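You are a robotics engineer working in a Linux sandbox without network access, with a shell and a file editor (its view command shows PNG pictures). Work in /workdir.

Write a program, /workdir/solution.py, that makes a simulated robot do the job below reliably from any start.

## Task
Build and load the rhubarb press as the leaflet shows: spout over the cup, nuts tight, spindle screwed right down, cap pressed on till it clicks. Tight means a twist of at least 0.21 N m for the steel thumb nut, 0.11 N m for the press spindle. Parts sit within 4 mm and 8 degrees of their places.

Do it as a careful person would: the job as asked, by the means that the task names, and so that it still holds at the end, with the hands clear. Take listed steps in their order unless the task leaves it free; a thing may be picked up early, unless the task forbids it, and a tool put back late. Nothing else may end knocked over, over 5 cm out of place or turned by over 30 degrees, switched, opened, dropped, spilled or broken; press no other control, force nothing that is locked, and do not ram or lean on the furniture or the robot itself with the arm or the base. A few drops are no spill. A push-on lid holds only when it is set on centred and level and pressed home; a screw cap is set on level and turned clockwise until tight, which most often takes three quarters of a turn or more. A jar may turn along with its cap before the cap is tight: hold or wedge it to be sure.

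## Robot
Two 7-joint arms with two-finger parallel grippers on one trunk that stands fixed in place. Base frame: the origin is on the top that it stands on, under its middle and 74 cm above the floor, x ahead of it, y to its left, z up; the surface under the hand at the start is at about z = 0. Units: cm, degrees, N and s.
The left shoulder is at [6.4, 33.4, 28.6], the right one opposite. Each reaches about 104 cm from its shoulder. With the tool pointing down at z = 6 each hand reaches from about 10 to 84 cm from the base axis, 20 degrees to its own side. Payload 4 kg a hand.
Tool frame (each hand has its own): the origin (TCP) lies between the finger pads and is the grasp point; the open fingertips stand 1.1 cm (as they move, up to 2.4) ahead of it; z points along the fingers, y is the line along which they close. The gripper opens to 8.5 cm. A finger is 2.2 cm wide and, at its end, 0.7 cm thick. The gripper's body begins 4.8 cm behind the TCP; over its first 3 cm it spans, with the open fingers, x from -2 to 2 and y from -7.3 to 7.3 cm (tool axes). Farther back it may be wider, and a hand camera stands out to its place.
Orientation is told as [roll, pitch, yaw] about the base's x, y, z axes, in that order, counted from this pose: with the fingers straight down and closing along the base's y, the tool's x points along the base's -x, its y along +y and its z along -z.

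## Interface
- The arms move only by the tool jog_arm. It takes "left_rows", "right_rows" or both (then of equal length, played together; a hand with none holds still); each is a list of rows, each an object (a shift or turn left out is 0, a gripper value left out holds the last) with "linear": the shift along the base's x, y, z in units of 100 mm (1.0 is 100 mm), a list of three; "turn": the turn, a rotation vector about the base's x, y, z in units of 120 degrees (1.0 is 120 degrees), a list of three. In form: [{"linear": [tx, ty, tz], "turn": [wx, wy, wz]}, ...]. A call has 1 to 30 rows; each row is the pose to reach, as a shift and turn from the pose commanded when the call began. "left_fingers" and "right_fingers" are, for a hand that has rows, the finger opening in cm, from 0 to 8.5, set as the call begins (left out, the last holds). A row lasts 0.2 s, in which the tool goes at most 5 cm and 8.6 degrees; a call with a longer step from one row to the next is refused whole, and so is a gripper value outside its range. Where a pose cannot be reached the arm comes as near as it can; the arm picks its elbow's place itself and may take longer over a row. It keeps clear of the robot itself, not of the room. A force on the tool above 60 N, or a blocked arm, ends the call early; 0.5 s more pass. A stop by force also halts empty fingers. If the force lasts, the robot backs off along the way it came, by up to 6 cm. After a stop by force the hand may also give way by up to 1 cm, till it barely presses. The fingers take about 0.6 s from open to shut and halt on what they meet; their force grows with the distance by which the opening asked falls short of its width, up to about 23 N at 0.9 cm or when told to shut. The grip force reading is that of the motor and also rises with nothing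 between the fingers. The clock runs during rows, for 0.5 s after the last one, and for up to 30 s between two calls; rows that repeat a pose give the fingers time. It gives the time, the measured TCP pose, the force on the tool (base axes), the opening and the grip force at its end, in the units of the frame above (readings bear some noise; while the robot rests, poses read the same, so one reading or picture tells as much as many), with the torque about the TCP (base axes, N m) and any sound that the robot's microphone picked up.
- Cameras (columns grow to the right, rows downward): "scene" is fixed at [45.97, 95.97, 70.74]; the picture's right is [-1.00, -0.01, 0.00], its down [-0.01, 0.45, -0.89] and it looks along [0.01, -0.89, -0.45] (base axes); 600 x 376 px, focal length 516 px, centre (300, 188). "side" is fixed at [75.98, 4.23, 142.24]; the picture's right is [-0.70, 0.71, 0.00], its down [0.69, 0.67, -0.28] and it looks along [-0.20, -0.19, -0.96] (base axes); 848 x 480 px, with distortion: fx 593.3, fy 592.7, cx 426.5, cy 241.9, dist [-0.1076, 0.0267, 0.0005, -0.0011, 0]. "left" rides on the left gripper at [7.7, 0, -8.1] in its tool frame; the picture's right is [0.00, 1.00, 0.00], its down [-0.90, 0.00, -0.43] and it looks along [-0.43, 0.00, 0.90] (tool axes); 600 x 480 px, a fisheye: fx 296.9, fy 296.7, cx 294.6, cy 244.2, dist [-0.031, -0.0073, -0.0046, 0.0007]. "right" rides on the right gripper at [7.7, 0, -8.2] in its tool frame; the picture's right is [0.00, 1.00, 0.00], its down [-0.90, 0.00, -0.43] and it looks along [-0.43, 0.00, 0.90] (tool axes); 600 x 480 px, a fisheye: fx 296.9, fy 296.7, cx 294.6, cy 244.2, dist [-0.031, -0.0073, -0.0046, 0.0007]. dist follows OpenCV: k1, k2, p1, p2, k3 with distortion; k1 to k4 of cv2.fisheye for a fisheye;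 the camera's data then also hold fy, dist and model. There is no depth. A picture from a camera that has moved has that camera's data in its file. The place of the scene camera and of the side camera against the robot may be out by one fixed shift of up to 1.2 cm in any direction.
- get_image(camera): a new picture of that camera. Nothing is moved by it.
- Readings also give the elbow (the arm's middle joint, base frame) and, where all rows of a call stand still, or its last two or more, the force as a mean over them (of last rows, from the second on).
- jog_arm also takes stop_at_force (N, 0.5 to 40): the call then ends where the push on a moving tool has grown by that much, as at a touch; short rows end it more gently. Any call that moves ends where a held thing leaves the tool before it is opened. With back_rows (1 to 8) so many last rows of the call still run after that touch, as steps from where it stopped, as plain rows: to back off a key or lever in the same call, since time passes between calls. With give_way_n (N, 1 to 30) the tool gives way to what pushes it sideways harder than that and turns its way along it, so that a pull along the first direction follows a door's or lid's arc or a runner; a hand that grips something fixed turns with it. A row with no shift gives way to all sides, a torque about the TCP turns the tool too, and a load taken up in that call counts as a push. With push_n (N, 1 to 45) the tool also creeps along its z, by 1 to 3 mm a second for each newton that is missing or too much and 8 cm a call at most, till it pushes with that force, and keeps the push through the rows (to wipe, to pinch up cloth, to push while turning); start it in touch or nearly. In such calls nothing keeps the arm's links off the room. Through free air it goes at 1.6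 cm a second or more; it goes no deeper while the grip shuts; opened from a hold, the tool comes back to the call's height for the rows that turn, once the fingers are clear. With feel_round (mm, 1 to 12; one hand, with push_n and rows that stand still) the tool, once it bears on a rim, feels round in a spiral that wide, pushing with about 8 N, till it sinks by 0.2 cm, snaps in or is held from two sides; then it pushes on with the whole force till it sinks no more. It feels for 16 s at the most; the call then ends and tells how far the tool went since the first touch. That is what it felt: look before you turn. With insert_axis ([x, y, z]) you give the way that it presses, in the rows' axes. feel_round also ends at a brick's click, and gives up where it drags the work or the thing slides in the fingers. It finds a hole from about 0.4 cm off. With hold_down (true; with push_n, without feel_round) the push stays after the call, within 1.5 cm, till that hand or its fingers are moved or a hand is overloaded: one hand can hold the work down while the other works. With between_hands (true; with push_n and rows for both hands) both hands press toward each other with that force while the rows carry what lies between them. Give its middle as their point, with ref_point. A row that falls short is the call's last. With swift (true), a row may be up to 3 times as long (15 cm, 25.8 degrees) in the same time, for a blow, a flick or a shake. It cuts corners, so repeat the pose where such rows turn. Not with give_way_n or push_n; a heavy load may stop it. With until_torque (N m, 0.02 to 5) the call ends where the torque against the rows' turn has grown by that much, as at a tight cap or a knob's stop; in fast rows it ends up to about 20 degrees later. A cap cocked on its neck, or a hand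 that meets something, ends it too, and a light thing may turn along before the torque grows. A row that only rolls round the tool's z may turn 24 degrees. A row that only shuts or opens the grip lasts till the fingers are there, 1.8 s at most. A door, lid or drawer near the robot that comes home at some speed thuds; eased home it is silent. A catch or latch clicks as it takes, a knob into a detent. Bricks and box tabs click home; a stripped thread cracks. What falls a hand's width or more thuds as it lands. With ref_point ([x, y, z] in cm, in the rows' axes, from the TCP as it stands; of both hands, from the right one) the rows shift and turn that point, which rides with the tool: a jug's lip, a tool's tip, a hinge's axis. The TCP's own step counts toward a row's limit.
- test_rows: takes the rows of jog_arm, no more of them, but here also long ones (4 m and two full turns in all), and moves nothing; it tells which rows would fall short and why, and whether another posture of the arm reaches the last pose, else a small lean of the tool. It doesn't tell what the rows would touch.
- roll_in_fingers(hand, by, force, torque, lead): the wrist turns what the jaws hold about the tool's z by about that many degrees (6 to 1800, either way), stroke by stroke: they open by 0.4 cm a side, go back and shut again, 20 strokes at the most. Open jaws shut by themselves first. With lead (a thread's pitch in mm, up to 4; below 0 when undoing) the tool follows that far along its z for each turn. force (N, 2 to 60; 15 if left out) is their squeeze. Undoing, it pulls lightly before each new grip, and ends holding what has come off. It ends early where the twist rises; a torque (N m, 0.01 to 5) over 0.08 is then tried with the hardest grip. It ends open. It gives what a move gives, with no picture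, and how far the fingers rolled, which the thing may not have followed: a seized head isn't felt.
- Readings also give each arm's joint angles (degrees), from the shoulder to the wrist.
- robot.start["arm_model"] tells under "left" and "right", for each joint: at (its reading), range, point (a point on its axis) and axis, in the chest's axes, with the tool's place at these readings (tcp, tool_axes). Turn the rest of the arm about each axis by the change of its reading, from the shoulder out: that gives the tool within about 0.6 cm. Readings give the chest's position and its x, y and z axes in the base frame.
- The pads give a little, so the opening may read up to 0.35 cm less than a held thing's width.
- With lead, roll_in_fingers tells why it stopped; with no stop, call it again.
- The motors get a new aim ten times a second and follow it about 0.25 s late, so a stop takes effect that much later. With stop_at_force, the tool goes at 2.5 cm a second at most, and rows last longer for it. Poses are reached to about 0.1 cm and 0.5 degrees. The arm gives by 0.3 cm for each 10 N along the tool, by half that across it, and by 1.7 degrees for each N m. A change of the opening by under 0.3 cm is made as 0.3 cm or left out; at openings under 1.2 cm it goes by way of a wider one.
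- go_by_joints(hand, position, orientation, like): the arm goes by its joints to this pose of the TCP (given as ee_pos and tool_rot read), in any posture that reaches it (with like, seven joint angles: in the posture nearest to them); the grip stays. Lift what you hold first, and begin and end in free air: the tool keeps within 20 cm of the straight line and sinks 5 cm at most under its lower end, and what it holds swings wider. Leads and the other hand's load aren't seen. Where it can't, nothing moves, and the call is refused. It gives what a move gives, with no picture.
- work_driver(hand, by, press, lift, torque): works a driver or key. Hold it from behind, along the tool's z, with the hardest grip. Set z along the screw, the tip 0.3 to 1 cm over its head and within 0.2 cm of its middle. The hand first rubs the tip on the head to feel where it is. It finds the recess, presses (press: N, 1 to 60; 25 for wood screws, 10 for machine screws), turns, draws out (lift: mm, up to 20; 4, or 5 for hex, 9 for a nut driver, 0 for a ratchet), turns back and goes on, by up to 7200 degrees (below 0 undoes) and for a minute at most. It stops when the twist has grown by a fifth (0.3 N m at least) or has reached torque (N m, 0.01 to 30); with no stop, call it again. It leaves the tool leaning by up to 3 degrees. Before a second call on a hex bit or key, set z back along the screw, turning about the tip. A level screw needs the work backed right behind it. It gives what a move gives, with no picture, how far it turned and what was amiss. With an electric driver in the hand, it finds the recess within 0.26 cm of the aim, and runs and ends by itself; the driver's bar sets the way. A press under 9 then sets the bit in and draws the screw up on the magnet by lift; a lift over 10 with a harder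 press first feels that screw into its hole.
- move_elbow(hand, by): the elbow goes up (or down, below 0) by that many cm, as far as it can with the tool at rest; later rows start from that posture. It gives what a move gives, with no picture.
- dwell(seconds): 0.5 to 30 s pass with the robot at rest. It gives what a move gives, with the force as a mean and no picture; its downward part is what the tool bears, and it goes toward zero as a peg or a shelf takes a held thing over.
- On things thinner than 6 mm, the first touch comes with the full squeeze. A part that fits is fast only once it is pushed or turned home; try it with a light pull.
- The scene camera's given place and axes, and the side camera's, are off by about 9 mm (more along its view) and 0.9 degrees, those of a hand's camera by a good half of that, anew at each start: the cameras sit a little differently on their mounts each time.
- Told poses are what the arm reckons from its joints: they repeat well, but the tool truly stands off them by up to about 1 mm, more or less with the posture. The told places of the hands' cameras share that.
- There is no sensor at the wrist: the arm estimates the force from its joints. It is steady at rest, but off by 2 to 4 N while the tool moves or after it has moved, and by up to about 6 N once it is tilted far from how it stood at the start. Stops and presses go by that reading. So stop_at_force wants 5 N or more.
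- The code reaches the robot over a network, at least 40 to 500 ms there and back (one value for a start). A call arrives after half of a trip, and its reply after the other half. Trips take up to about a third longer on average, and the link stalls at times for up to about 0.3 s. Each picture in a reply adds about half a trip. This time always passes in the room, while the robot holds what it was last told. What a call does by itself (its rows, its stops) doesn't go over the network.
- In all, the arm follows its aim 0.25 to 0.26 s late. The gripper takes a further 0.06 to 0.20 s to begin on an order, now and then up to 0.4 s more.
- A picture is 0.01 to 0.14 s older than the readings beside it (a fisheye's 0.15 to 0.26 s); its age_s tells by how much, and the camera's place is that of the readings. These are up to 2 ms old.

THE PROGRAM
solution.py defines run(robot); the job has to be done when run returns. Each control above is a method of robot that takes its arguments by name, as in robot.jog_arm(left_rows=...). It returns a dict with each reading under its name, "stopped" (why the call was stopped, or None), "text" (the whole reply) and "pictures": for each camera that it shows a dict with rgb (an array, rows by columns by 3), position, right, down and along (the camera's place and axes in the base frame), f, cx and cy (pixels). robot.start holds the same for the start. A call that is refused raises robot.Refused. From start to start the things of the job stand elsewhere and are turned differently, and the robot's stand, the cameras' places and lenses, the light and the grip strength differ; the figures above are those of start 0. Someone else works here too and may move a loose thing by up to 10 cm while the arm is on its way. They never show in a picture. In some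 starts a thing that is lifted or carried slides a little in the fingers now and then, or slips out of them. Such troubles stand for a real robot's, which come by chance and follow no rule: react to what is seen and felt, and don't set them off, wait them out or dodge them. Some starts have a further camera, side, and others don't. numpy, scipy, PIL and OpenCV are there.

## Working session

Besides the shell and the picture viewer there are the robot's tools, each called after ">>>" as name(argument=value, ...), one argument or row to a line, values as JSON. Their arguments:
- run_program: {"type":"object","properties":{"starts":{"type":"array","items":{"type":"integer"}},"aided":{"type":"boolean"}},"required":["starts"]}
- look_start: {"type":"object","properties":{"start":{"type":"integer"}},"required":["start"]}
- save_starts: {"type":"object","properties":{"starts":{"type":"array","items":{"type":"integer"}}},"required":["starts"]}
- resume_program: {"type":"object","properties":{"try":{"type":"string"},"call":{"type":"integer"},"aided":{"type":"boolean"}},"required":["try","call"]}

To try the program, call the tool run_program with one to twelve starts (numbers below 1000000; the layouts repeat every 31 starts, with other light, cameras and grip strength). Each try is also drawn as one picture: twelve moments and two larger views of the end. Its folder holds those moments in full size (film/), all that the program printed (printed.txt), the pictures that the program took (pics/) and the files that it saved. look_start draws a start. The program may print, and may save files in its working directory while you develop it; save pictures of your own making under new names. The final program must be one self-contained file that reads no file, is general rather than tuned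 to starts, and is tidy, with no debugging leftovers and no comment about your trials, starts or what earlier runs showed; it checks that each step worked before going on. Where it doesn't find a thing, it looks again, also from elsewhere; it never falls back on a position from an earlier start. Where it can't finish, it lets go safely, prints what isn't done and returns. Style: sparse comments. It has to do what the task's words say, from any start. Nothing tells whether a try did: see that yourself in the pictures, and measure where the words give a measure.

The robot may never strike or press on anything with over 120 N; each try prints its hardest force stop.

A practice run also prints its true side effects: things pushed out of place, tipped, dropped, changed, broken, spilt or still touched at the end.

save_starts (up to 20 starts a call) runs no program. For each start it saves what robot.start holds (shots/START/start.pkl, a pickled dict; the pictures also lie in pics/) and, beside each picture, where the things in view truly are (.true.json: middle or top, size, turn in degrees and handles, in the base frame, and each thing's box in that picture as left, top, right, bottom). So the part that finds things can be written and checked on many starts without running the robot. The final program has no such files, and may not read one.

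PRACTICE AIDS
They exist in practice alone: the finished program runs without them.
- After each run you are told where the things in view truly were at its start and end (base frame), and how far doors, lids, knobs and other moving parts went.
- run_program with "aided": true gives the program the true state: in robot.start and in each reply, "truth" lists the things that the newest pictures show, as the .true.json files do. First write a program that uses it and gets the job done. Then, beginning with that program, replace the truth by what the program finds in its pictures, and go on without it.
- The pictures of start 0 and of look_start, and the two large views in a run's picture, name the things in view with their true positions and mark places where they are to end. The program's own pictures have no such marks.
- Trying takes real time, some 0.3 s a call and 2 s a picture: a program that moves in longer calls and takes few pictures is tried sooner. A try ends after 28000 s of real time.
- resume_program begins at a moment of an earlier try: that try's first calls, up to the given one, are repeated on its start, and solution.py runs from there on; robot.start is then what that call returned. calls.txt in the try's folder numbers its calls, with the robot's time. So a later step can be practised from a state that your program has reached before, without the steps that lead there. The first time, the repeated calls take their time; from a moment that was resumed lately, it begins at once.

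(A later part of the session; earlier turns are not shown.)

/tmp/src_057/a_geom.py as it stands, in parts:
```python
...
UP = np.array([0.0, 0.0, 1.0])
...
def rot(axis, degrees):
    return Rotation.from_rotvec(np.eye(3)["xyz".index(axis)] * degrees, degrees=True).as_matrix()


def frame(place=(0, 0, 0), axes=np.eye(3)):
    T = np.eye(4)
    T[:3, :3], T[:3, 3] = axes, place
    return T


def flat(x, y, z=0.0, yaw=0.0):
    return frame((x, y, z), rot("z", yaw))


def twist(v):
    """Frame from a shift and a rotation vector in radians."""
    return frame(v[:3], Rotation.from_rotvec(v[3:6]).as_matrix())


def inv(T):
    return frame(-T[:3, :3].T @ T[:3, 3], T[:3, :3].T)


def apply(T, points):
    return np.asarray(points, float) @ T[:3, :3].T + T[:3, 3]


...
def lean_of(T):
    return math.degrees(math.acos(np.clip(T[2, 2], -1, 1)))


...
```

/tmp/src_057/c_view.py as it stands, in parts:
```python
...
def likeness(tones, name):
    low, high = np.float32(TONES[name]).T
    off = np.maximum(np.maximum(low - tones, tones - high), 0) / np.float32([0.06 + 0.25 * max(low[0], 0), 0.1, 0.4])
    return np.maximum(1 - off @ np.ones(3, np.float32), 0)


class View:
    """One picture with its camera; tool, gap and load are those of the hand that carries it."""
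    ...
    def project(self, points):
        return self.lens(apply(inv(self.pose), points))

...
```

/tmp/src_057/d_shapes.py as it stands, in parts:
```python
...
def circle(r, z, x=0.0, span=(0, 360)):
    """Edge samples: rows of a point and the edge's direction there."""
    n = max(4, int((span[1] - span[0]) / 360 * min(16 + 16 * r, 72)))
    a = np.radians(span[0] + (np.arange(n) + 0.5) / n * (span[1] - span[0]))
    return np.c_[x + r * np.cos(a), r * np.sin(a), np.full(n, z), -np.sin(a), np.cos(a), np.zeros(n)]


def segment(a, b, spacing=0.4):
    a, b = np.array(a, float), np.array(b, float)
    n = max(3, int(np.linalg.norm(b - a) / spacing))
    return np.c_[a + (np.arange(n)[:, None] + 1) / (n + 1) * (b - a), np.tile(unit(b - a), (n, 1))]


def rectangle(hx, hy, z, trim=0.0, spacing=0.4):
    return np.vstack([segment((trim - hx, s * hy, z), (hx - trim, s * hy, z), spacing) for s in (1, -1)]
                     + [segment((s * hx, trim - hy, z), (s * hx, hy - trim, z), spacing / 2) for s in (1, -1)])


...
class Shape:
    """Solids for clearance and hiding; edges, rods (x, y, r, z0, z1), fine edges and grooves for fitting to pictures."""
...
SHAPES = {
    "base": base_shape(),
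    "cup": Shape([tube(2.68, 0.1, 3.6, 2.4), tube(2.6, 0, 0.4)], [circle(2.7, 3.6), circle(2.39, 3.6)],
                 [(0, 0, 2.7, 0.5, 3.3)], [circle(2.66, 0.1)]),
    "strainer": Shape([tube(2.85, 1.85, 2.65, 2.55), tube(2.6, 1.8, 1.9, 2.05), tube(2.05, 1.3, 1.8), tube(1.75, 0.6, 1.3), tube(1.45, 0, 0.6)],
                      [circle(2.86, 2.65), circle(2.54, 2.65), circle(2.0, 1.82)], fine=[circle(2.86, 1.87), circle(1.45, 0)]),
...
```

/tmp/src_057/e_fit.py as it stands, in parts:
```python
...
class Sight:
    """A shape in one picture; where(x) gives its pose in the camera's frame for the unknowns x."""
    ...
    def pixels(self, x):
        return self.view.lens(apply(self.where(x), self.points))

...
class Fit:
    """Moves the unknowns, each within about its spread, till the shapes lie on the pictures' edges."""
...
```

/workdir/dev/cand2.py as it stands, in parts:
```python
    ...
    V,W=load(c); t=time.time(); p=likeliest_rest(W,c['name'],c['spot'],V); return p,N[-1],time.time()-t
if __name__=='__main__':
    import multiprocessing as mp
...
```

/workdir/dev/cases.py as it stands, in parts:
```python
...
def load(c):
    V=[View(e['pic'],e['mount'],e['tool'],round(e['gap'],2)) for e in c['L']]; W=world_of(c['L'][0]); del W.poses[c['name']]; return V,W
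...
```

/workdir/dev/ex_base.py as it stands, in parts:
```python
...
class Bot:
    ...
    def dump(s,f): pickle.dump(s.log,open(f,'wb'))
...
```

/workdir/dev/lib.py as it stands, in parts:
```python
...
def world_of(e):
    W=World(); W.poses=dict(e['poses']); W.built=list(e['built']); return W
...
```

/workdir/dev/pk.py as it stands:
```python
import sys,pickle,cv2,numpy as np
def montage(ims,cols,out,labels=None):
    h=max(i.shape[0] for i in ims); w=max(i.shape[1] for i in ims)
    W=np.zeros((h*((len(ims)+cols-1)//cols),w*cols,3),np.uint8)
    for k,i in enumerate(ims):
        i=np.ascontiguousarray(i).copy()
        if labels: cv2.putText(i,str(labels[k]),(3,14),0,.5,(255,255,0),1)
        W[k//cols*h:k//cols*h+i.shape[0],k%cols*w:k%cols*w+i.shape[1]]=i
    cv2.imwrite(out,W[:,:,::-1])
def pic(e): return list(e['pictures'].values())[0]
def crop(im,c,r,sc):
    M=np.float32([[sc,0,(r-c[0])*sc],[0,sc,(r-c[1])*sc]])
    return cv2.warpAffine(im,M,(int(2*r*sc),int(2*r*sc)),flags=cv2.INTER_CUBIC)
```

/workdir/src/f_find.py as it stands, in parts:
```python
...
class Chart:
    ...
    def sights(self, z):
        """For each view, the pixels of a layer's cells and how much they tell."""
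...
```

```bash
cd /workdir && cat src/e_fit.py src/c_view.py; cat dev/lib.py; sed -n '/^class Shape/,/^SHAPES/p' src/d_shapes.py | head -110
```

```text
# ---------------------------------------------------------------- fitting shapes to pictures

def find_edges(view, pixels, normals, reach):
    """Offsets along the normals to the likeliest edges, and the contrast there."""
    steps = np.arange(-math.ceil(reach) - 2, math.ceil(reach) + 2.1, 0.5)
    grid = pixels[:, None] + steps[:, None] * normals[:, None]
    along = normals[:, None, ::-1] * [1, -1]
    profile = sum(view.sample(grid + k * along, view.light) for k in (-1, 0, 1)) / 3
    slope = 2 * np.linalg.norm(ndimage.gaussian_filter1d(profile, 1.2, axis=1, order=1), axis=2)
    slope /= np.linalg.norm(profile, axis=2).mean(1, keepdims=True) ** 0.75 + 0.05
    peaks = (slope >= np.roll(slope, 1, 1)) & (slope > np.roll(slope, -1, 1)) & (np.abs(steps) <= reach)
    merit = np.where(peaks, np.sqrt(slope) * np.exp(-(steps / reach) ** 2), 0)
    rows, best = np.arange(len(pixels)), np.clip(merit.argmax(1), 1, len(steps) - 2)
    a, b, c = (slope[rows, best + k] for k in (-1, 0, 1))
    return steps[best] + np.clip(0.25 * (a - c) / np.minimum(a - 2 * b + c, -1e-9), -0.5, 0.5), np.where(merit.any(1), b, 0)


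class Sight:
    """A shape in one picture; where(x) gives its pose in the camera's frame for the unknowns x."""

    def __init__(self, view, shape, where, hidden=None):
        self.view, self.shape, self.where, self.hidden = view, shape, where, hidden

    def pixels(self, x):
        return self.view.lens(apply(self.where(x), self.points))

    def match(self, x, reach):
        T = self.where(x)
        eye = inv(T)[:3, 3]
        edges = self.shape.edges_from(eye)
        points = apply(T, edges[:, :3])
        seen = self.view.inside(self.view.lens(points), 5) & ~self.shape.hides(eye, edges[:, :3] + 0.06 * unit(eye - edges[:, :3]))
        if self.hidden is not None and seen.any():
            seen[seen] = ~self.hidden(self.view, apply(self.view.pose, points[seen]))
        self.points, self.share = edges[seen, :3], seen.mean()
        self.normals, self.found, self.contrast = np.zeros((0, 2)), np.zeros((0, 2)), np.zeros(0)
        if seen.any():
            pixels = self.pixels(x)
            self.normals = unit(self.view.lens(apply(T, self.points + 0.02 * edges[seen, 3:])) - pixels)[:, ::-1] * [1, -1]
            offsets, self.contrast = find_edges(self.view, pixels, self.normals, reach)
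            self.found = pixels + offsets[:, None] * self.normals

    def misses(self, x):
        return ((self.pixels(x) - self.found) * self.normals).sum(1)


class Fit:
    """Moves the unknowns, each within about its spread, till the shapes lie on the pictures' edges."""

    def __init__(self, sights, spread, reaches=(4, 3, 2, 1.5), guess=None, matched=False):
        spread = np.array(spread, float)
        free = np.flatnonzero(spread)
        x = np.zeros(len(spread)) if guess is None else np.array(guess, float)

        def misses(x):
            return np.concatenate([s.misses(x) for s in sights])

        for reach in reaches:
            for sight in () if matched else sights:
                sight.match(x, reach)
            trust = np.clip(np.concatenate([s.contrast for s in sights]) / 0.03 - 0.6, 0, 1)
            r = misses(x)
            J = np.array([(misses(x + 1e-4 * np.eye(len(x))[i]) - r) / 1e-4 for i in free]).T
            step = np.zeros(len(free))
            for scale in (1.0, 0.6, 0.4, 0.3, 0.25):
                w = trust / (1 + ((r + J @ step) / (scale * reach)) ** 2) ** 2
                H = J.T @ (J * w[:, None]) + np.diag(spread[free] ** -2.0)
                step = -np.linalg.solve(H, J.T @ (w * r) + x[free] / spread[free] ** 2)
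            x[free] += step
        self.x, self.sights = x, sights
        hits = trust * np.exp(-(misses(x) / 0.9) ** 2)
        self.support, self.evidence = hits.sum() / (len(hits) + 4), (hits - 0.35).sum()
# ---------------------------------------------------------------- pictures

TONES = {
    "bench": ((-0.1, 0.04), (-0.12, 0.07), (-9, 9)),
    "thing": ((0.11, 9), (-9, 9), (-9, 9)),
    "red": ((0.8, 9), (-0.1, 0.45), (-9, -0.2)),
    "pink": ((0.4, 1.1), (0.15, 0.5), (-0.6, 0.6)),
    "brass": ((0.2, 0.7), (-9, -0.35), (-1.2, 9)),
    "grey": ((0.11, 0.26), (0.09, 0.4), (-0.6, 9)),
    "pale": ((0.11, 0.26), (0.09, 0.3), (0.15, 9)),
    "black": ((0.11, 0.3), (0.09, 0.4), (-9, -0.55)),
    "walnut": ((0.28, 0.65), (-0.15, 0.2), (-1.6, -0.3)),
    "pine": ((0.22, 0.5), (-0.35, 0.05), (-0.4, 0.7)),
}


def likeness(tones, name):
    low, high = np.float32(TONES[name]).T
    off = np.maximum(np.maximum(low - tones, tones - high), 0) / np.float32([0.06 + 0.25 * max(low[0], 0), 0.1, 0.4])
    return np.maximum(1 - off @ np.ones(3, np.float32), 0)


class View:
    """One picture with its camera; tool, gap and load are those of the hand that carries it."""

    def __init__(self, picture, mount=np.eye(4), tool=None, gap=None, load=()):
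        self.rgb = np.ascontiguousarray(picture["rgb"][..., :3], np.float32)
        axes = Rotation.from_matrix(np.c_[picture["right"], picture["down"], picture["along"]]).as_matrix()
        self.told = frame(picture["position"], axes)
        self.pose = self.told @ mount
        self.f = np.array([picture["f"], picture.get("fy", picture["f"])])
        self.centre = np.array([picture["cx"], picture["cy"]]) - 0.5
        self.dist = np.array(picture.get("dist", np.zeros(5)))
        self.fisheye = picture.get("model") == "fisheye"
        self.tool, self.gap, self.load = tool, gap, dict(load)
        self.size = np.array(self.rgb.shape[1::-1])
        self.level = float(np.median(np.linalg.norm(self.rgb[60:-120:8, 120:-120:8], axis=2)))
        self.light = (self.rgb / self.level) ** 2

    def lens(self, c):
        """Pixels of points given in the camera's frame; far outside the picture where not seen."""
        r, k = np.hypot(c[..., 0], c[..., 1]) + 1e-9, self.dist
        angle = np.arctan2(r, c[..., 2])
        if self.fisheye:
            s = angle ** 2
            xy = c[..., :2] * (angle * (1 + s * (k[0] + s * (k[1] + s * (k[2] + s * k[3])))) / r)[..., None]
        else:
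            xy = c[..., :2] / np.maximum(c[..., 2:], 1e-6)
            s = (xy ** 2).sum(-1, keepdims=True)
            xy = xy * (1 + s * (k[0] + s * k[1]))
        return np.where((angle < (1.05 if self.fisheye else 0.85))[..., None], xy * self.f + self.centre, -1e4)

    def project(self, points):
        return self.lens(apply(inv(self.pose), points))

    def inside(self, pixels, border=2):
        within = (pixels >= border) & (pixels <= self.size - 1 - border)
        return within[..., 0] & within[..., 1]

    @staticmethod
    def sample(pixels, image):
        pixels = np.asarray(pixels, np.float32)
        grid = pixels.reshape(len(pixels), -1, 2)
        values = cv2.remap(image, grid, None, cv2.INTER_LINEAR, borderMode=cv2.BORDER_REPLICATE)
        return values.reshape(pixels.shape[:-1] + image.shape[2:])

    def soft(self):
        return cv2.GaussianBlur(self.rgb, (0, 0), np.clip(30 / self.pose[2, 3], 0.7, 2))

    def tones(self):
        """Log of red over green, of blue over green and of brightness, each against the bench."""
        log = np.log(self.soft + 3)
        tones = np.dstack([log[..., 0] - log[..., 1], log[..., 2] - log[..., 1], log[..., 1]])
        green = tones[(tones[..., 0] < -0.04) & (tones[..., 1] < -0.04) & (tones[..., 2] > 3.3)][::7, :2]
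        bench = np.median(green, 0) if len(green) else np.array([-0.2, -0.3])
        for reach in (0.12, 0.08, 0.06):
            near = np.linalg.norm(green - bench, axis=1) < reach
            bench = green[near].mean(0) if near.any() else bench
        tones[..., :2] -= bench
        bare = (np.linalg.norm(tones[..., :2], axis=2) < 0.06).astype(np.float32)
        light = [sum(w * cv2.blur(v, (n, n)) for w, n in ((1, 81), (0.02, 601))) for v in (bare * tones[..., 2], bare)]
        tones[..., 2] -= light[0] / (light[1] + 1e-9)
        return tones
import sys,pickle,time,glob,json
sys.path.insert(0,'/workdir/dev')
from pk import *
for _f in sorted(glob.glob('/workdir/src/[a-x]_*.py')): exec(compile(open(_f).read(),_f,'exec'))
np.set_printoptions(precision=2,suppress=True,linewidth=170)

KIND={'press base':'base','juice cup':'cup','juice strainer':'strainer','juice pan':'pan','press basket':'basket','rhubarb pulp bag':'bag','drain disc':'disc','press plate':'plate','press beam':'beam','press handle':'handle','steel thumb nut':'nut','press spindle':'spindle','spindle cap':'cap','rhubarb press leaflet':'leaflet'}
def true_poses(things):
    out={}
    for t in things:
        k=KIND.get(t['name'])
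        if k is None: continue
        c=np.array(t['centre']); R=rot('z',t['yaw'])
        if k=='base': T=frame(c+R@[0,3.5,-9.2],R)
        elif k=='pan': T=frame(c+R@[0,1.35,-1.1],R)
        elif k=='leaflet': T=frame(c+R@[0,-9.65,-13.3],R)
        elif k=='spindle':
            T=frame(c,R); T=T@flat(0,0,-3.85) if t['tilt']<20 else T
        else: T=frame(c-[0,0,t['size'][2]/2],R)
        if k in('bag','nut'): k+='2' if k+'1' in out else '1'
        out[k]=T
    return out
def start_truth(s):
    th={}
    for f in sorted(glob.glob(f'/workdir/shots/{s%31}/pics/*.true.json')):
        for t in json.load(open(f))['things']: th[(t['name'],tuple(t['centre']))]=t
    return list(th.values())
def draw_fit(fit,size=400,maxn=8,out=None,pad=10):
    ims=[]
    for s in fit.sights[:maxn]:
        if len(s.points)<3: continue
        px=s.pixels(fit.x); c=(px.min(0)+px.max(0))/2; rr=(px.max(0)-px.min(0)).max()/2+pad; sc=size/2/rr
        im=crop((255*(s.view.rgb/255)**.7).astype(np.uint8),c,rr,sc); im=cv2.resize(im,(size,size))
        for q,m,k in zip((px-c+rr)*sc,s.misses(fit.x),s.contrast):
            cv2.circle(im,(int(round(q[0])),int(round(q[1]))),1,(0,255,255) if abs(m)<.7 and k>.02 else (255,255,0) if k>.02 else (255,0,255),-1)
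        ims.append(im)
    if out: montage(ims,min(len(ims),1600//size),out)
    return ims
def survey(s,run=None):
    f=sorted(glob.glob(f'/workdir/runs/*_start{s}/survey.pkl'))[-1]
    L=pickle.load(open(f,'rb'))
    return [View(e['pic'],tool=e['tool'],gap=round(e['gap'],2)) for e in L],L
def gam(rgb): return (255*np.clip(rgb/255,0,1)**.7).astype(np.uint8)
def vec(T): return np.r_[T[:3,3],Rotation.from_matrix(T[:3,:3]).as_rotvec(degrees=True)]
def calibrated(s):
    V,L=survey(s); P=true_poses(start_truth(s)); W=World()
    st=pickle.load(open(f'/workdir/shots/{s%31}/start.pkl','rb')); side=L[0]['side']; cam=inv(reading_frame(st,side))@View(st['pictures'][side]).told
    W.poses['base']=Chart(W,V[:1],P['base'][:2,3],22,.4).search('base')[0][1]
    M,W.poses['base']=calibrate(W,V,cam,np.eye(4))
    for v in V: v.pose=v.told@M
    return V,W,P
def note(*a): print(*a)
class FakeRobot:
    def __init__(s,k): s.start=pickle.load(open(f'/workdir/shots/{k%31}/start.pkl','rb'))
def run_views(run):
    L=pickle.load(open(f'/workdir/runs/{run}/views.pkl','rb'))
    return [View(e['pic'],e['mount'],e['tool'],round(e['gap'],2),{e['load']:e['tool']@e['seat']} if e['load'] else {}) for e in L],L
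def world_of(e):
    W=World(); W.poses=dict(e['poses']); W.built=list(e['built']); return W
def zoom(v,p,r,size=400):
    c=v.project(p); rr=r*v.f[0]/np.linalg.norm(p-v.pose[:3,3]); return cv2.resize(crop(gam(v.rgb),c,rr,size/2/rr),(size,size)),(lambda P:(v.project(P)-c+rr)*size/2/rr)
def job_at(run,call):
    import types
    g=globals(); keep=g['note']; exec(open('/workdir/dev/z_dev.py').read(),g); g['note']=lambda *a,**k:print(*map(fmt,a))
    d=pickle.load(open(f'/workdir/runs/{run}/state{call}.pkl','rb')); d['world']['gaps']=np.float32(d['world']['gaps'])
    r=types.SimpleNamespace(start=pickle.load(open(f'/workdir/runs/{run}/start.pkl','rb')),Refused=KeyError)
    job=Job(r); restore(job,d); job.hand.reply.update(d['reply']); return job
def height_map(W,out='/workdir/pics/m1.png'):
    h=(W.gaps<0).sum(2)*GRAIN; im=cv2.applyColorMap(np.uint8(np.clip(h*9,0,255)),cv2.COLORMAP_VIRIDIS); im=cv2.resize(im,None,fx=4,fy=4,interpolation=0)
    px=lambda p:np.int32((p-W.corner[:2])/GRAIN*4)
    for n,T in W.poses.items(): cv2.polylines(im,[px(footprint(n,T)[:,0])],True,(255,255,255))
    for p in ((6.4,33.4),(6.4,-33.4),(0,0)): cv2.circle(im,tuple(map(int,px(np.array(p)))),25,(0,0,255))
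    if getattr(W,'walls',None) is not None:
        g=np.dstack(np.meshgrid(*[np.arange(len(im))/4*GRAIN]*2))+W.corner[:2]; im[(g@W.walls[:,:2].T+W.walls[:,2]).max(-1)>0]//=2
    cv2.imwrite(out,im[::-1]); return im[::-1,:,::-1]
class Shape:
    """Solids for clearance and hiding; edges, rods (x, y, r, z0, z1), fine edges and grooves for fitting to pictures."""

    def __init__(self, solids, edges=(), rods=(), fine=(), grooves=()):
        self.solids, self.rods, self.fine, self.grooves = solids, rods, fine, grooves
        self.edges = np.vstack([np.zeros((0, 6)), *edges])
        self.cloud = np.vstack([s.cloud() for s in solids])
        low, high = self.cloud.min(0), self.cloud.max(0)
        self.middle, self.reach = (low + high) / 2, np.linalg.norm(high - low) / 2
        self.bounds = Solid(frame(self.middle), (high - low) / 2)

    def edges_from(self, eye):
        near, steepness = np.linalg.norm(eye) < 22, unit(eye)[2]
        lines = [self.edges, *(self.fine if near or steepness < 0.1 else ()), *(self.grooves if near and steepness > 0.4 else ())]
        for x, y, r, z0, z1 in self.rods:
            toward = math.atan2(eye[1] - y, eye[0] - x)
            spread = math.acos(min(1.0, r / max(math.hypot(eye[0] - x, eye[1] - y), 1e-6)))
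            for a in (toward - spread, toward + spread):
                at = (x + r * math.cos(a), y + r * math.sin(a))
                lines.append(segment((*at, z0), (*at, z1), min(0.4, (z1 - z0) / 8)))
        return np.vstack(lines)

    def hides(self, eye, points, grow=-0.04):
        hidden = self.bounds.hides(eye, points, grow + 0.1)
        if hidden.any():
            near = points[hidden]
            hidden[hidden] = np.any([s.hides(eye, near, grow) for s in self.solids], 0)
        return hidden

    def distance(self, points):
        return np.min([s.distance(points) for s in self.solids], 0)


POST_X, CUP_Y = 8.3, -9.45
PLATE_Z, BED_Z, FLOOR_Z, RIM_Z, SHOULDER_Z, BEAM_Z, STUD_Z = 0.9, 5.6, 6.0, 11.8, 15.85, 17.65, 18.4
LEAFLET_LEAN = frame(axes=rot("x", 63.0))


def base_shape():
    solids = [box(10, 5.25, 0, PLATE_Z, y=0.75), box(3.6, 4.25, 0, PLATE_Z, y=-8.75), tube(4.0, PLATE_Z, 4.6),
              tube(5.8, 4.6, BED_Z), box(9.9, 1.5, 3.8, BED_Z), tube(3.2, PLATE_Z, 1.4, 2.9, y=CUP_Y)]
    solids += [box(0.4, 0.6, 4.6, 6.5, 6.05 * math.cos(a), 6.05 * math.sin(a), math.degrees(a))
               for a in np.radians([45, 135, 225, 315])]
    edges = [segment((-3, -12.95, PLATE_Z), (3, -12.95, PLATE_Z)), circle(5.8, BED_Z, span=(55, 125)),
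             circle(5.8, BED_Z, span=(235, 305))]
    rods = []
    for s in (1, -1):
        solids += [box(5.3, 2.5, 0, PLATE_Z, s * 4.8, -7.25, s * 53), tube(0.8, BED_Z, SHOULDER_Z, x=s * POST_X),
                   tube(0.4, SHOULDER_Z, STUD_Z, x=s * POST_X)]
        edges += [segment((s * 9.96, 5, PLATE_Z), (s * 9.96, -4, PLATE_Z)), segment((s * 2, 5.98, PLATE_Z), (s * 9, 5.98, PLATE_Z)),
                  segment((s * 9.96, -4.52, PLATE_Z), (s * 3.63, -12.93, PLATE_Z)),
                  circle(0.8, SHOULDER_Z, s * POST_X)[::2], circle(0.39, STUD_Z, s * POST_X)[::2]]
        edges += [segment((s * 6, t * 1.5, BED_Z), (s * 9.6, t * 1.5, BED_Z), 0.6) for t in (1, -1)]
        rods += [(s * POST_X, 0, 0.8, 9.0, 15.5), (s * POST_X, 0, 0.39, 16.4, 18.3)]
    return Shape(solids, edges, rods)


class Pillow(Shape):
    """A bag: a rounded square with a seam, whose outline depends on where it is seen from."""

    def __init__(self, half=2.69, power=3.5, bend=0.52):
        a = np.radians(np.arange(0, 360, 6))
        r = half / (np.abs(np.cos(a)) ** power + np.abs(np.sin(a)) ** power) ** (1 / power)
        self.seam, self.bend = outline(np.c_[r * np.cos(a), r * np.sin(a), np.full(len(a), 0.9)]), bend
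        super().__init__([tube(2.62, 0.6, 1.2), box(2.1, 2.1, 0.6, 1.2), tube(2.0, 0, 1.8)])

    def edges_from(self, eye):
        out = np.cross(self.seam[:, 3:], UP)
        core = self.seam[:, :3] - self.bend * out
        facing = ((eye - core) * out).sum(1)
        core[:, 2] = np.where(facing > self.bend, self.bend, 1.8 - self.bend)
        above = eye[2] - core[:, 2]
        a = np.arctan2(above, facing) - np.arccos(self.bend / np.hypot(above, facing))
        rim = np.c_[core + self.bend * (np.cos(a)[:, None] * out + np.sin(a)[:, None] * UP), self.seam[:, 3:]]
        return np.vstack([rim, self.seam[(facing > 0.25 * above) & (above < 22)]])


def basket_shape():
    edges = []
    for a in np.arange(16) * 22.5:
        top = np.vstack([segment((r, -0.62, 5.8), (r, 0.62, 5.8)) for r in (3.7, 4.27)]
                        + [segment((3.7, y, 5.8), (4.27, y, 5.8))[1:2] for y in (-0.62, 0.62)])
        edges.append((top.reshape(-1, 3) @ rot("z", a).T).reshape(-1, 6))
    return Shape([tube(4.25, 0, 5.8, 3.72), tube(4.4, 0.5, 5.2, 4.0)], edges)


def leaflet_shape():
    board = rectangle(21, 14.85, 0, spacing=2.0) + [0, 14.85, 0, 0, 0, 0]
    return Shape([Solid(LEAFLET_LEAN @ flat(0, 14.85, -0.2), (21, 14.85, 0.2)), box(21, 6, 0, 12, y=13.3)],
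                 [(board.reshape(-1, 3) @ LEAFLET_LEAN[:3, :3].T).reshape(-1, 6)])


SHAPES = {
```

```bash
cd /workdir && cat > dev/sp_cases.py <<'E'
exec(open('/workdir/dev/lib.py').read())
import pickle,glob
cases=[]
for f in sorted(glob.glob('runs/04[4-9]*/views.pkl')+glob.glob('runs/05[0-3]*/views.pkl')+glob.glob('runs/06*/views.pkl')):
    try: L=pickle.load(open(f,'rb'))
    except Exception as e: continue
    prev=None
    for i,d in enumerate(L):
        if d['load']=='spindle' and d['gap']>2.5:
            first=prev is None or prev!=i-1; prev=i
            t=[t for t in (d['truth'] or []) if t['name']=='press spindle']
            cases.append(dict(run=f.split('/')[1],i=i,first=first,truth=t[0] if t else None,**{k:v for k,v in d.items() if k!='truth'}))
pickle.dump(cases,open('/tmp/sp_cases.pkl','wb')); print(len(cases)); print(next(c['truth'] for c in cases if c['truth']))
E
python3 dev/sp_cases.py; du -sh runs; df -h /workdir | tail -1
```

```text
169
{'name': 'press spindle', 'centre': [44.1, -8.9, 1.4], 'size': [3.0, 3.0, 7.7], 'yaw': 13.0, 'tilt': 77, 'foot_top_z': [-1.1, 3.9]}
17G	runs
/dev/vda        252G   19G   63G  23% /
```

```bash
cd /workdir && cat > dev/sp1.py <<'E'
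exec(open('/workdir/dev/lib.py').read())
C=pickle.load(open('/tmp/sp_cases.pkl','rb'))
groups=[]
for c in C:
    if c['first']: groups.append([])
    groups[-1].append(c)
if __name__=='__main__':
  for gi,g in enumerate(groups):
    if len(g)<2: continue
    s=g[1]['seat']; out=f"{gi} {g[0]['run'].replace('start','')} lean{lean_of(s@frame(axes=np.eye(3))):.0f}"
    for c in g[:4]:
        t=c['truth']
        if t: 
            m=apply(inv(c['tool']@s),t['centre'])-[0,0,3.85]; out+=f" | {np.round(m,1)+0} t{t['tilt']-lean_of(c['tool']@s):.0f}"
    print(out.replace('0.','.').replace('  ',' '))
E
python3 dev/sp1.py
```

```text
0 046_57 lean120 | [. .1 . ] t-0 | [.2 . . ] t-0 | [.2 . .1] t-0 | [. . .1] t-0
1 047_38 lean138 | [. . .1] t-0 | [.1 . .2] t2 | [.1 . .1] t2 | [ .1 -.1 .2] t-1
2 048_62 lean102 | [. .1 . ] t-0 | [. .1 .1] t-0 | [. .1 .1] t-0 | [. .1 .2] t-0
3 048_66 lean78 | [.1 . . ] t-0 | [.1 . . ] t0
4 048_66 lean126 | [. .1 .2] t-0 | [.1 .1 .2] t-0 | [.1 .1 .2] t1 | [.1 .1 .2] t-0
5 048_70 lean138 | [ . -.1 .1] t-0 | [.1 . .2] t-0 | [.1 . .1] t-0 | [ .1 -.1 .2] t-0
6 048_74 lean126 | [. . .] t-0 | [. . .] t-0 | [.1 . . ] t-0 | [. . .] t-0
7 048_89 lean90 | [ . -.1 -.1] t1 | [ .  . -.1] t1
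8 048_89 lean138 | [ . -.1 .1] t-0 | [. . .1] t1 | [-.1 -.1 -.1] t3 | [-.1 .1 . ] t-0
9 048_90 lean96 | [. .1 . ] t-0 | [. .1 . ] t-0 | [ .  . -.1] t-0 | [-.1 .1 . ] t-0
10 049_63 lean138 | [.1 . .4] t-0 | [ .1 -.1 .2] t1 | [.1 . .2] t1 | [. . .2] t-0
11 049_64 lean108 | [ . -.1 . ] t-0 | [-.1 -.1 .1] t1 | [-.1 -.1 . ] t1 | [-.1 -.1 .1] t-0
12 049_65 lean180 | [-.1 -.1 -.1] t-0 | [-.1 .1 -.1] t-0 | [ .  . -.1] t-0 | [. . .] t-0
13 049_67 lean138 | [. . .2] t-0 | [.1 . .3] t1 | [ .1 -.1 .2] t1 | [.1 . .3] t-0
14 049_68 lean138 | [. .1 .2] t-0 | [.2 .1 .2] t3 | [.2 .1 .2] t2 | [.2 .1 .2] t-1
15 049_86 lean180 | [ .  . -.1] t-0 | [ .  . -.3] t-0 | [ . -.1 -.4] t-0 | [ .  . -.4] t1
16 050_71 lean138 | [. .1 .2] t-0 | [.1 .1 .1] t-0 | [. . .2] t-0 | [. .1 .2] t-0
17 050_72 lean126 | [. . .1] t-0 | [. . .1] t-0 | [. . .1] t-0 | [-.1 -.2 .4] t-1
18 050_73 lean96 | [. . .] t-0 | [. . .] t-0 | [-.1 .  . ] t-0 | [. . .1] t-0
19 050_75 lean180 | [ .  .1 -.1] t-0 | [. .1 . ] t-0 | [ .  . -.1] t-0 | [. . .] t-0
20 050_76 lean170 | [-.1 .  . ] t-0 | [-.2 .  . ] t-0 | [-.2 . -.1] t-0 | [-.1 .  . ] t-0
21 050_77 lean126 | [ . -.1 .1] t-0 | [ . -.1 .2] t1 | [ . -.1 .1] t1 | [. . .1] t-0
22 051_78 lean138 | [. .1 .2] t-0 | [.1 .1 .2] t3 | [.1 .2 .3] t3 | [. .1 .2] t-1
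23 051_79 lean180 | [ .  .1 -.1] t-0 | [.1 .1 . ] t-0 | [. . .] t-0 | [.1 . . ] t-0
24 051_80 lean138 | [ .1 -.1 .3] t-0 | [ 1.5 . -.3] t2 | [ 1.5 -.1 -.3] t0
25 051_80 lean108 | [. . .1] t-0 | [. .1 .1] t1 | [. . .1] t1 | [. . .1] t-0
26 051_81 lean138 | [. . .1] t-0 | [ . -.1 .1] t1 | [ . -.1 .2] t1 | [ . -.1 .2] t-0
27 051_82 lean114 | [ . -.1 .1] t-0 | [.1 . .1] t-0 | [ . -.1 .1] t-0 | [. . .1] t2
28 051_83 lean138 | [. . .2] t-0 | [. . .2] t-0 | [-.1 -.3 .1] t-0 | [. . .2] t1
29 051_83 lean120 | [ .1 . -.1] t-0 | [ .1 . -.2] t3 | [ .1 . -.3] t3 | [ .1 . -.2] t-0
30 053_69 lean138 | [. .1 .2] t-0 | [. .1 .1] t-0 | [. . .2] t-0 | [. .1 .2] t-0
31 053_84 lean138 | [. . .] t-0 | [. .1 . ] t-0 | [. .1 . ] t1 | [. .1 . ] t-0
32 053_85 lean138 | [. . .1] t-0 | [.1 . .2] t1 | [ . -.1 .2] t-0 | [ .1 -.1 .3] t-3
33 053_87 lean180 | [-.1 . -.1] t-0 | [. . .] t-0 | [. . .] t-0 | [. . .] t-0
34 053_91 lean96 | [-.1 . -.2] t-0 | [ .  . -.2] t-0 | [ .  . -.2] t-0 | [ .  .1 -.2] t-2
35 053_92 lean126 | [. . .] t-0 | [. . .] t-0 | [. .1 .1] t1 | [. . .1] t-0
36 060_140 lean156
37 060_141 lean180
38 060_142 lean138
39 060_143 lean138
40 060_144 lean120
41 060_145 lean138
42 060_145 lean138
```

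```bash
cd /workdir && cat > dev/sp2.py <<'E'
exec(open('/workdir/dev/sp1.py').read().replace("__name__=='__main__'","0"))
def view_of(c): return View(c['pic'],c['mount'],c['tool'],round(c['gap'],2),{})
def tile(c,seat,size=200,brass=False):
    v=view_of(c); T=c['tool']@seat; p=apply(T,UP*5.5); cc=v.project(p); rr=85
    src=gam(v.rgb) if not brass else np.uint8(255*np.dstack([likeness(v.tones,'brass')]*3))
    return cv2.resize(crop(src,cc,rr,size/2/rr),(size,size))
if __name__=='__main__':
  rows=[]
  for gi in (14,22,24,28,32,38,40,41):
    g=groups[gi]; s=g[1]['seat']
    rows.append([tile(c,s) for c in g[:3]]+[tile(c,s,brass=True) for c in g[:2]])
  m=np.hstack([np.vstack(r) for r in rows]); cv2.imwrite('pics/m1.png',m[:,:,::-1])
E
python3 dev/sp2.py
```

```text
(no output)
```

View /workdir/pics/m1.png

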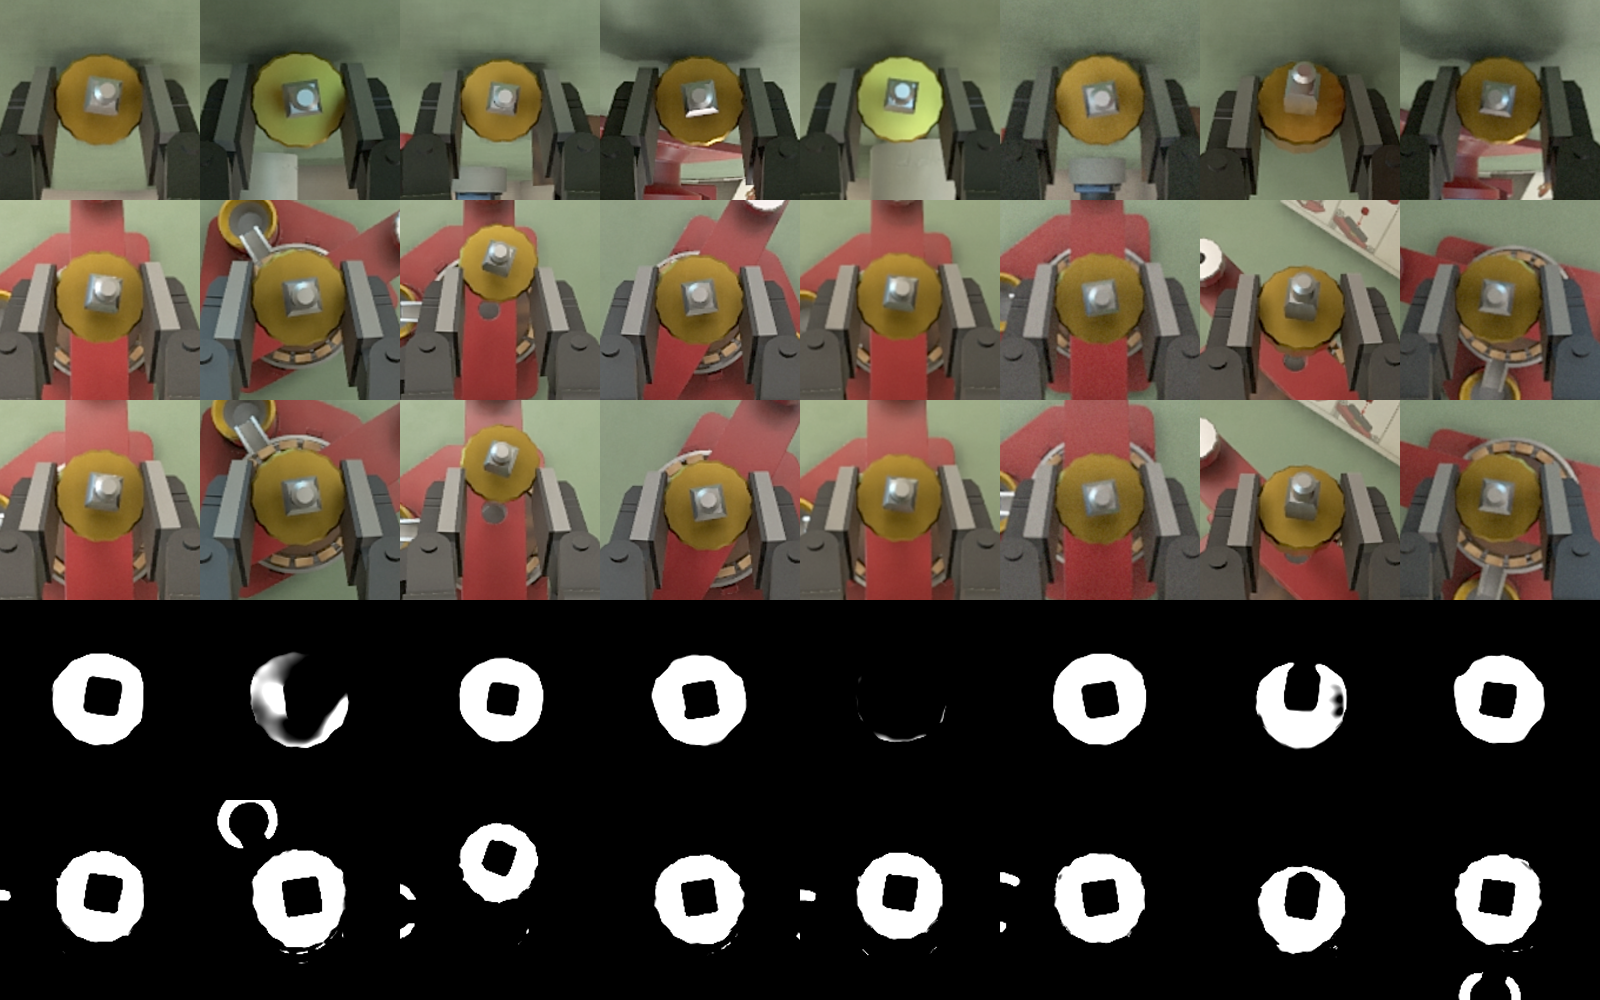

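```bash
cd /workdir && cat > dev/sp3.py <<'E'
exec(open('/workdir/dev/sp2.py').read().replace("if __name__=='__main__':\n  rows","if 0:\n  rows"))
def note(*a,**k): pass
def toned(view,tone):
    view=copy.copy(view); view.light=np.dstack([0.2+0.3*likeness(view.tones,tone)]*3); return view
COLLAR=Shape(SHAPES['spindle'].solids,[circle(1.48,4.12),circle(1.48,5.48)],[(0,0,1.48,4.1,5.5)])
PIN=Shape(SHAPES['spindle'].solids,[],[(0,0,0.3,6.8,7.55)],[circle(0.3,7.55),circle(0.185,7.7)])
def spindle_seat(view,seat,hidden,mode=0):
    eye,brass=inv(view.pose)@view.tool,toned(view,'brass')
    hub=frame(apply(seat,4.8*UP),rot('y',math.degrees(math.atan2(-view.tool[2,0],-view.tool[2,2]))))
    def at(x): return hub@twist(x)@inv(hub)@seat@flat(0,0,0,math.degrees(x[6]))
    def fit(shapes,spread,guess,reaches=(5,3,2,1.5)):
        return Fit([Sight(v,s,lambda x:eye@at(x),hidden) for v,s in shapes],spread,reaches,guess)
    rough=max((fit([(brass,COLLAR)],[1,.1,.5,0,0,0,0],[x,0,z,0,0,0,0],(10,6,3,2)) for x in np.arange(-1.6,1.7,.4) for z in (0,.8)),key=lambda f:f.evidence)
    shapes=[(brass,COLLAR),(brass,SQ)]+[(view,PIN)]*mode
    best=max((fit(shapes,[1,.1,.3,.04,.06,0,9],[*rough.x[:4],p,0,r]) for r in np.radians(range(0,90,18)) for p in (0,-.15,.15)),key=lambda f:f.evidence-10*abs(f.x[4]))
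    return at(best.x),best,rough
SQ=Shape(SHAPES['spindle'].solids,[rectangle(0.48,0.48,6.75,spacing=0.12),rectangle(0.48,0.48,5.5,spacing=0.12),*(segment((x,y,5.5),(x,y,6.8),0.15) for x in (-0.48,0.48) for y in (-0.48,0.48))],[(0,0,0.3,6.8,7.55)],[circle(0.3,7.55)])
if __name__=='__main__':
  mode=int(sys.argv[1]); E=[]; ims=[]
  for gi,g in enumerate(groups):
    if len(g)<3 or lean_of(g[1]['tool']@g[1]['seat'])>30: continue
    s=g[1]['seat']; out=f"{gi} {g[0]['run'].replace('start','')} l{lean_of(s):.0f}"
    for c in g[1:3]:
        v=view_of(c); W=world_of(c); t0=time.time()
        seat,f,rough=spindle_seat(v,s,functools.partial(W.hidden,skip=['spindle']),mode); t=c['truth']; P=c['tool']@seat
        out+=f" | {rough.support:.2f} {f.support:.2f} {np.round(f.x[:3],1)+0} {np.round(np.degrees(f.x[3:5]))+0}"
        if t: e=np.array(t['centre'])-apply(P,3.85*UP); out+=f" e{np.linalg.norm(e[:2]):.1f} {e[2]:.1f} t{t['tilt']}/{lean_of(P):.0f}"; E.append([np.linalg.norm(e[:2]),e[2],lean_of(P)-t['tilt']])
    if gi in (14,22,24,28,32,40,41,23,9,27,36,15): f.sights[0].view=v; f.sights[0].points=np.vstack([k.points for k in f.sights]); sg=f.sights[0]; sg.match=None; px=sg.pixels(f.x); cc=px.mean(0); im=cv2.resize(crop(gam(v.rgb),cc,80,2.5),(400,400)); [cv2.circle(im,tuple(np.int32((q-cc+80)*2.5)),1,(0,255,255),-1) for q in px]; ims.append(im)
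    print(out.replace('0.','.').replace('  ',' ').replace('. ',' ').replace('.]',']'))
  E=np.array(E); print(E.mean(0),E.std(0),np.abs(E).max(0),time.time()-t0); montage(ims,4,'/workdir/pics/m1.png')
E
python3 dev/sp3.py 0
```

```text
0 046_57 l120 | .49 .40 [.2   ] [-1 2] e.1 .0 t0/2 | .47 .37 [.2   ] [1 1] e.1 .1 t0/1
1 047_38 l138 | .43 .53 [    -.5] [1 ] e.2 -.4 t2/1 | .49 .52 [   .1 -.4] [1 ] e.2 -.4 t2/1
2 048_62 l102 | .47 .33 [.2  .3] [  -2] e.2 .4 t0/2 | .40 .32 [.2  .2] [  -2] e.2 .3 t0/2
4 048_66 l126 | .63 .47 [  -.1  ] [ 1] e.0 .2 t0/1 | .64 .49 [  -.1  ] [ 1] e.1 .2 t1/1
5 048_70 l138 | .56 .56 [ .1  -.2] [-1 ] e.1 -.0 t0/1 | .38 .56 [ .1  -.2] [ 1 -3] e.2 -.2 t0/3
6 048_74 l126 | .63 .56 [.2  .1] [ ] e.2 .1 t0/0 | .61 .52 [.2  .1] [ ] e.1 .1 t0/0
8 048_89 l138 | .65 .54 [    -.2] [  -3] e.1 -.1 t1/3 | .47 .52 [   .1 -.3] [-2 ] e.1 -.4 t3/2
9 048_90 l96 | .38 .29 [.2  .2] [ 1 -3] e.2 .1 t0/3 | .43 .29 [.1   ] [3 ] e.1 -.0 t0/3
10 049_63 l138 | .44 .51 [ .1  -.3] [ 1 -1] e.1 -.1 t1/1 | .45 .53 [ .1  -.3] [2 ] e.0 -.1 t1/1
11 049_64 l108 | .51 .44 [.2  .1] [ 1 -2] e.2 .2 t1/2 | .48 .42 [.2 .1 .1] [ 1 -1] e.3 .1 t1/1
12 049_65 l180 | .46 .34 [-.2 .1 .3] [-2 ] e.3 .3 t0/2 | .43 .32 [-.3   .3] [-2 -1] e.3 .3 t0/2
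13 049_67 l138 | .55 .50 [   .1 -.3] [-1 -2] e.2 -.0 t1/3 | .59 .54 [ .1  -.4] [2 1] e.2 -.1 t1/2
14 049_68 l138 | .61 .52 [ .1  -.3] [ 1 -1] e.1 -.1 t3/2 | .53 .50 [ .1  -.3] [ 1 -1] e.2 -.1 t4/1
15 049_86 l180 | .50 .31 [-.2 -.1 .4] [ 4] e.1 .1 t0/4 | .52 .29 [  -.1 .2] [1 ] e.1 -.2 t0/1
16 050_71 l138 | .45 .61 [ .2 -.1 -.3] [1 ] e.1 -.2 t0/1 | .39 .60 [ .1 -.1 -.2] [1 ] e.1 -.0 t0/1
17 050_72 l126 | .55 .46 [ .2  -.1] [1 2] e.2 .0 t0/1 | .55 .48 [ .1  -.1] [1 ] e.1 -.1 t0/1
18 050_73 l96 | .43 .26 [.2  .1] [  -2] e.2 .1 t0/2 | .40 .26 [.2  .2] [  -2] e.3 .2 t0/2
19 050_75 l180 | .43 .32 [  -.1 .1] [ 2 -2] e.2 .1 t0/3 | .42 .32 [ .1 -.1 -.1] [2 ] e.2 -.1 t0/2
20 050_76 l170 | .44 .30 [-.1   .2] [-1 ] e.3 .1 t0/2 | .46 .30 [-.1   .2] [-2 ] e.3 .1 t0/2
21 050_77 l126 | .62 .40 [.2  .2] [2 ] e.2 .3 t1/2 | .61 .39 [.2  .3] [  -1] e.2 .3 t1/1
22 051_78 l138 | .50 .59 [    -.5] [ 1 -2] e.1 -.3 t3/2 | .34 .22 [ 1 -.2  ] [-3 4] e1.0 .3 t3/5
23 051_79 l180 | .50 .33 [-.1   .2] [ ] e.1 .2 t0/1 | .41 .33 [-.1   .2] [ 1] e.0 .1 t0/1
24 051_80 l138 | .61 .55 [1.5  .2] [-1 ] e.0 -.1 t2/1 | .69 .51 [1.5 .1 .2] [-2 ] e.0 .1 t8/8
25 051_80 l108 | .54 .36 [.1  .1] [  -2] e.1 .1 t1/2 | .53 .33 [.1  .1] [  -1] e.1 .2 t1/1
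26 051_81 l138 | .50 .53 [    -.2] [-1 -1] e.0 -.1 t1/2 | .52 .49 [   .1 -.2] [-1 -1] e.0 -.0 t1/2
27 051_82 l114 | .57 .44 [ .2 -.1 .1] [1 ] e.1 .1 t0/0 | .58 .43 [.2  .1] [ ] e.2 .1 t0/0
28 051_83 l138 | .57 .55 [  -.1 -.3] [ 1 -1] e.1 -.1 t0/1 | .40 .55 [-.2 .2 -.3] [2 ] e.1 -.2 t0/2
29 051_83 l120 | .47 .38 [.2  .4] [2 ] e.2 .2 t3/2 | .45 .37 [.2 .1 .5] [2 ] e.1 .2 t3/3
30 053_69 l138 | .49 .49 [    -.3] [-2 -1] e.2 -.2 t0/3 | .47 .54 [    -.3] [-2 ] e.1 -.1 t0/2
31 053_84 l138 | .60 .58 [  -.2 -.2] [  -1] e.1 -.2 t0/1 | .49 .59 [    -.2] [-3 ] e.2 -.2 t1/3
32 053_85 l138 | .47 .57 [ .1  -.2] [  -2] e.0 -.1 t1/2 | .41 .54 [ .1  -.3] [-1 -2] e.1 -.1 t3/2
33 053_87 l180 | .47 .30 [-.1   .2] [-1 ] e.1 .1 t0/1 | .48 .30 [-.1   .1] [-1 ] e.1 .2 t0/1
34 053_91 l96 | .39 .34 [-.7 -.1 -.2] [-1 1] e.5 -.4 t0/10 | .35 .33 [-.6 -.1 -.1] [-1 1] e.4 -.3 t2/12
35 053_92 l126 | .50 .44 [   .1 -.1] [-2 -2] e.1 -.0 t0/3 | .48 .45 [    -.1] [-2 -2] e.1 -.0 t1/2
36 060_140 l156 | .27 .14 [-.4 -.1 .1] [-1 -2] | .27 .13 [-.3 -.1  ] [-1 -2]
37 060_141 l180 | .41 .31 [  .1] [-1 ] | .42 .32 [  .1] [-1 -1]
38 060_142 l138 | .61 .54 [  -.1 -.6] [ 1 -1] | .63 .54 [    -.6] [ 1 -2]
39 060_143 l138 | .62 .55 [    -.3] [-1 -2] | .63 .56 [  -.1 -.4] [-1 -1]
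40 060_144 l120 | .48 .48 [-.1 .1 .2] [-2 1] | .51 .48 [ .1 .3] [-1 1]
41 060_145 l138 | .50 .57 [  -.1 -.4] [ 1 -1] | .42 .56 [  -.1 -.3] [ 1 -1]
42 060_145 l138 | .37 .57 [    -.4] [ 1 -2] | .45 .55 [    -.5] [  -1]
[0.16 0.01 1.24] [0.13 0.19 1.99] [ 0.95  0.38 10.46] 0.484785795211792
```

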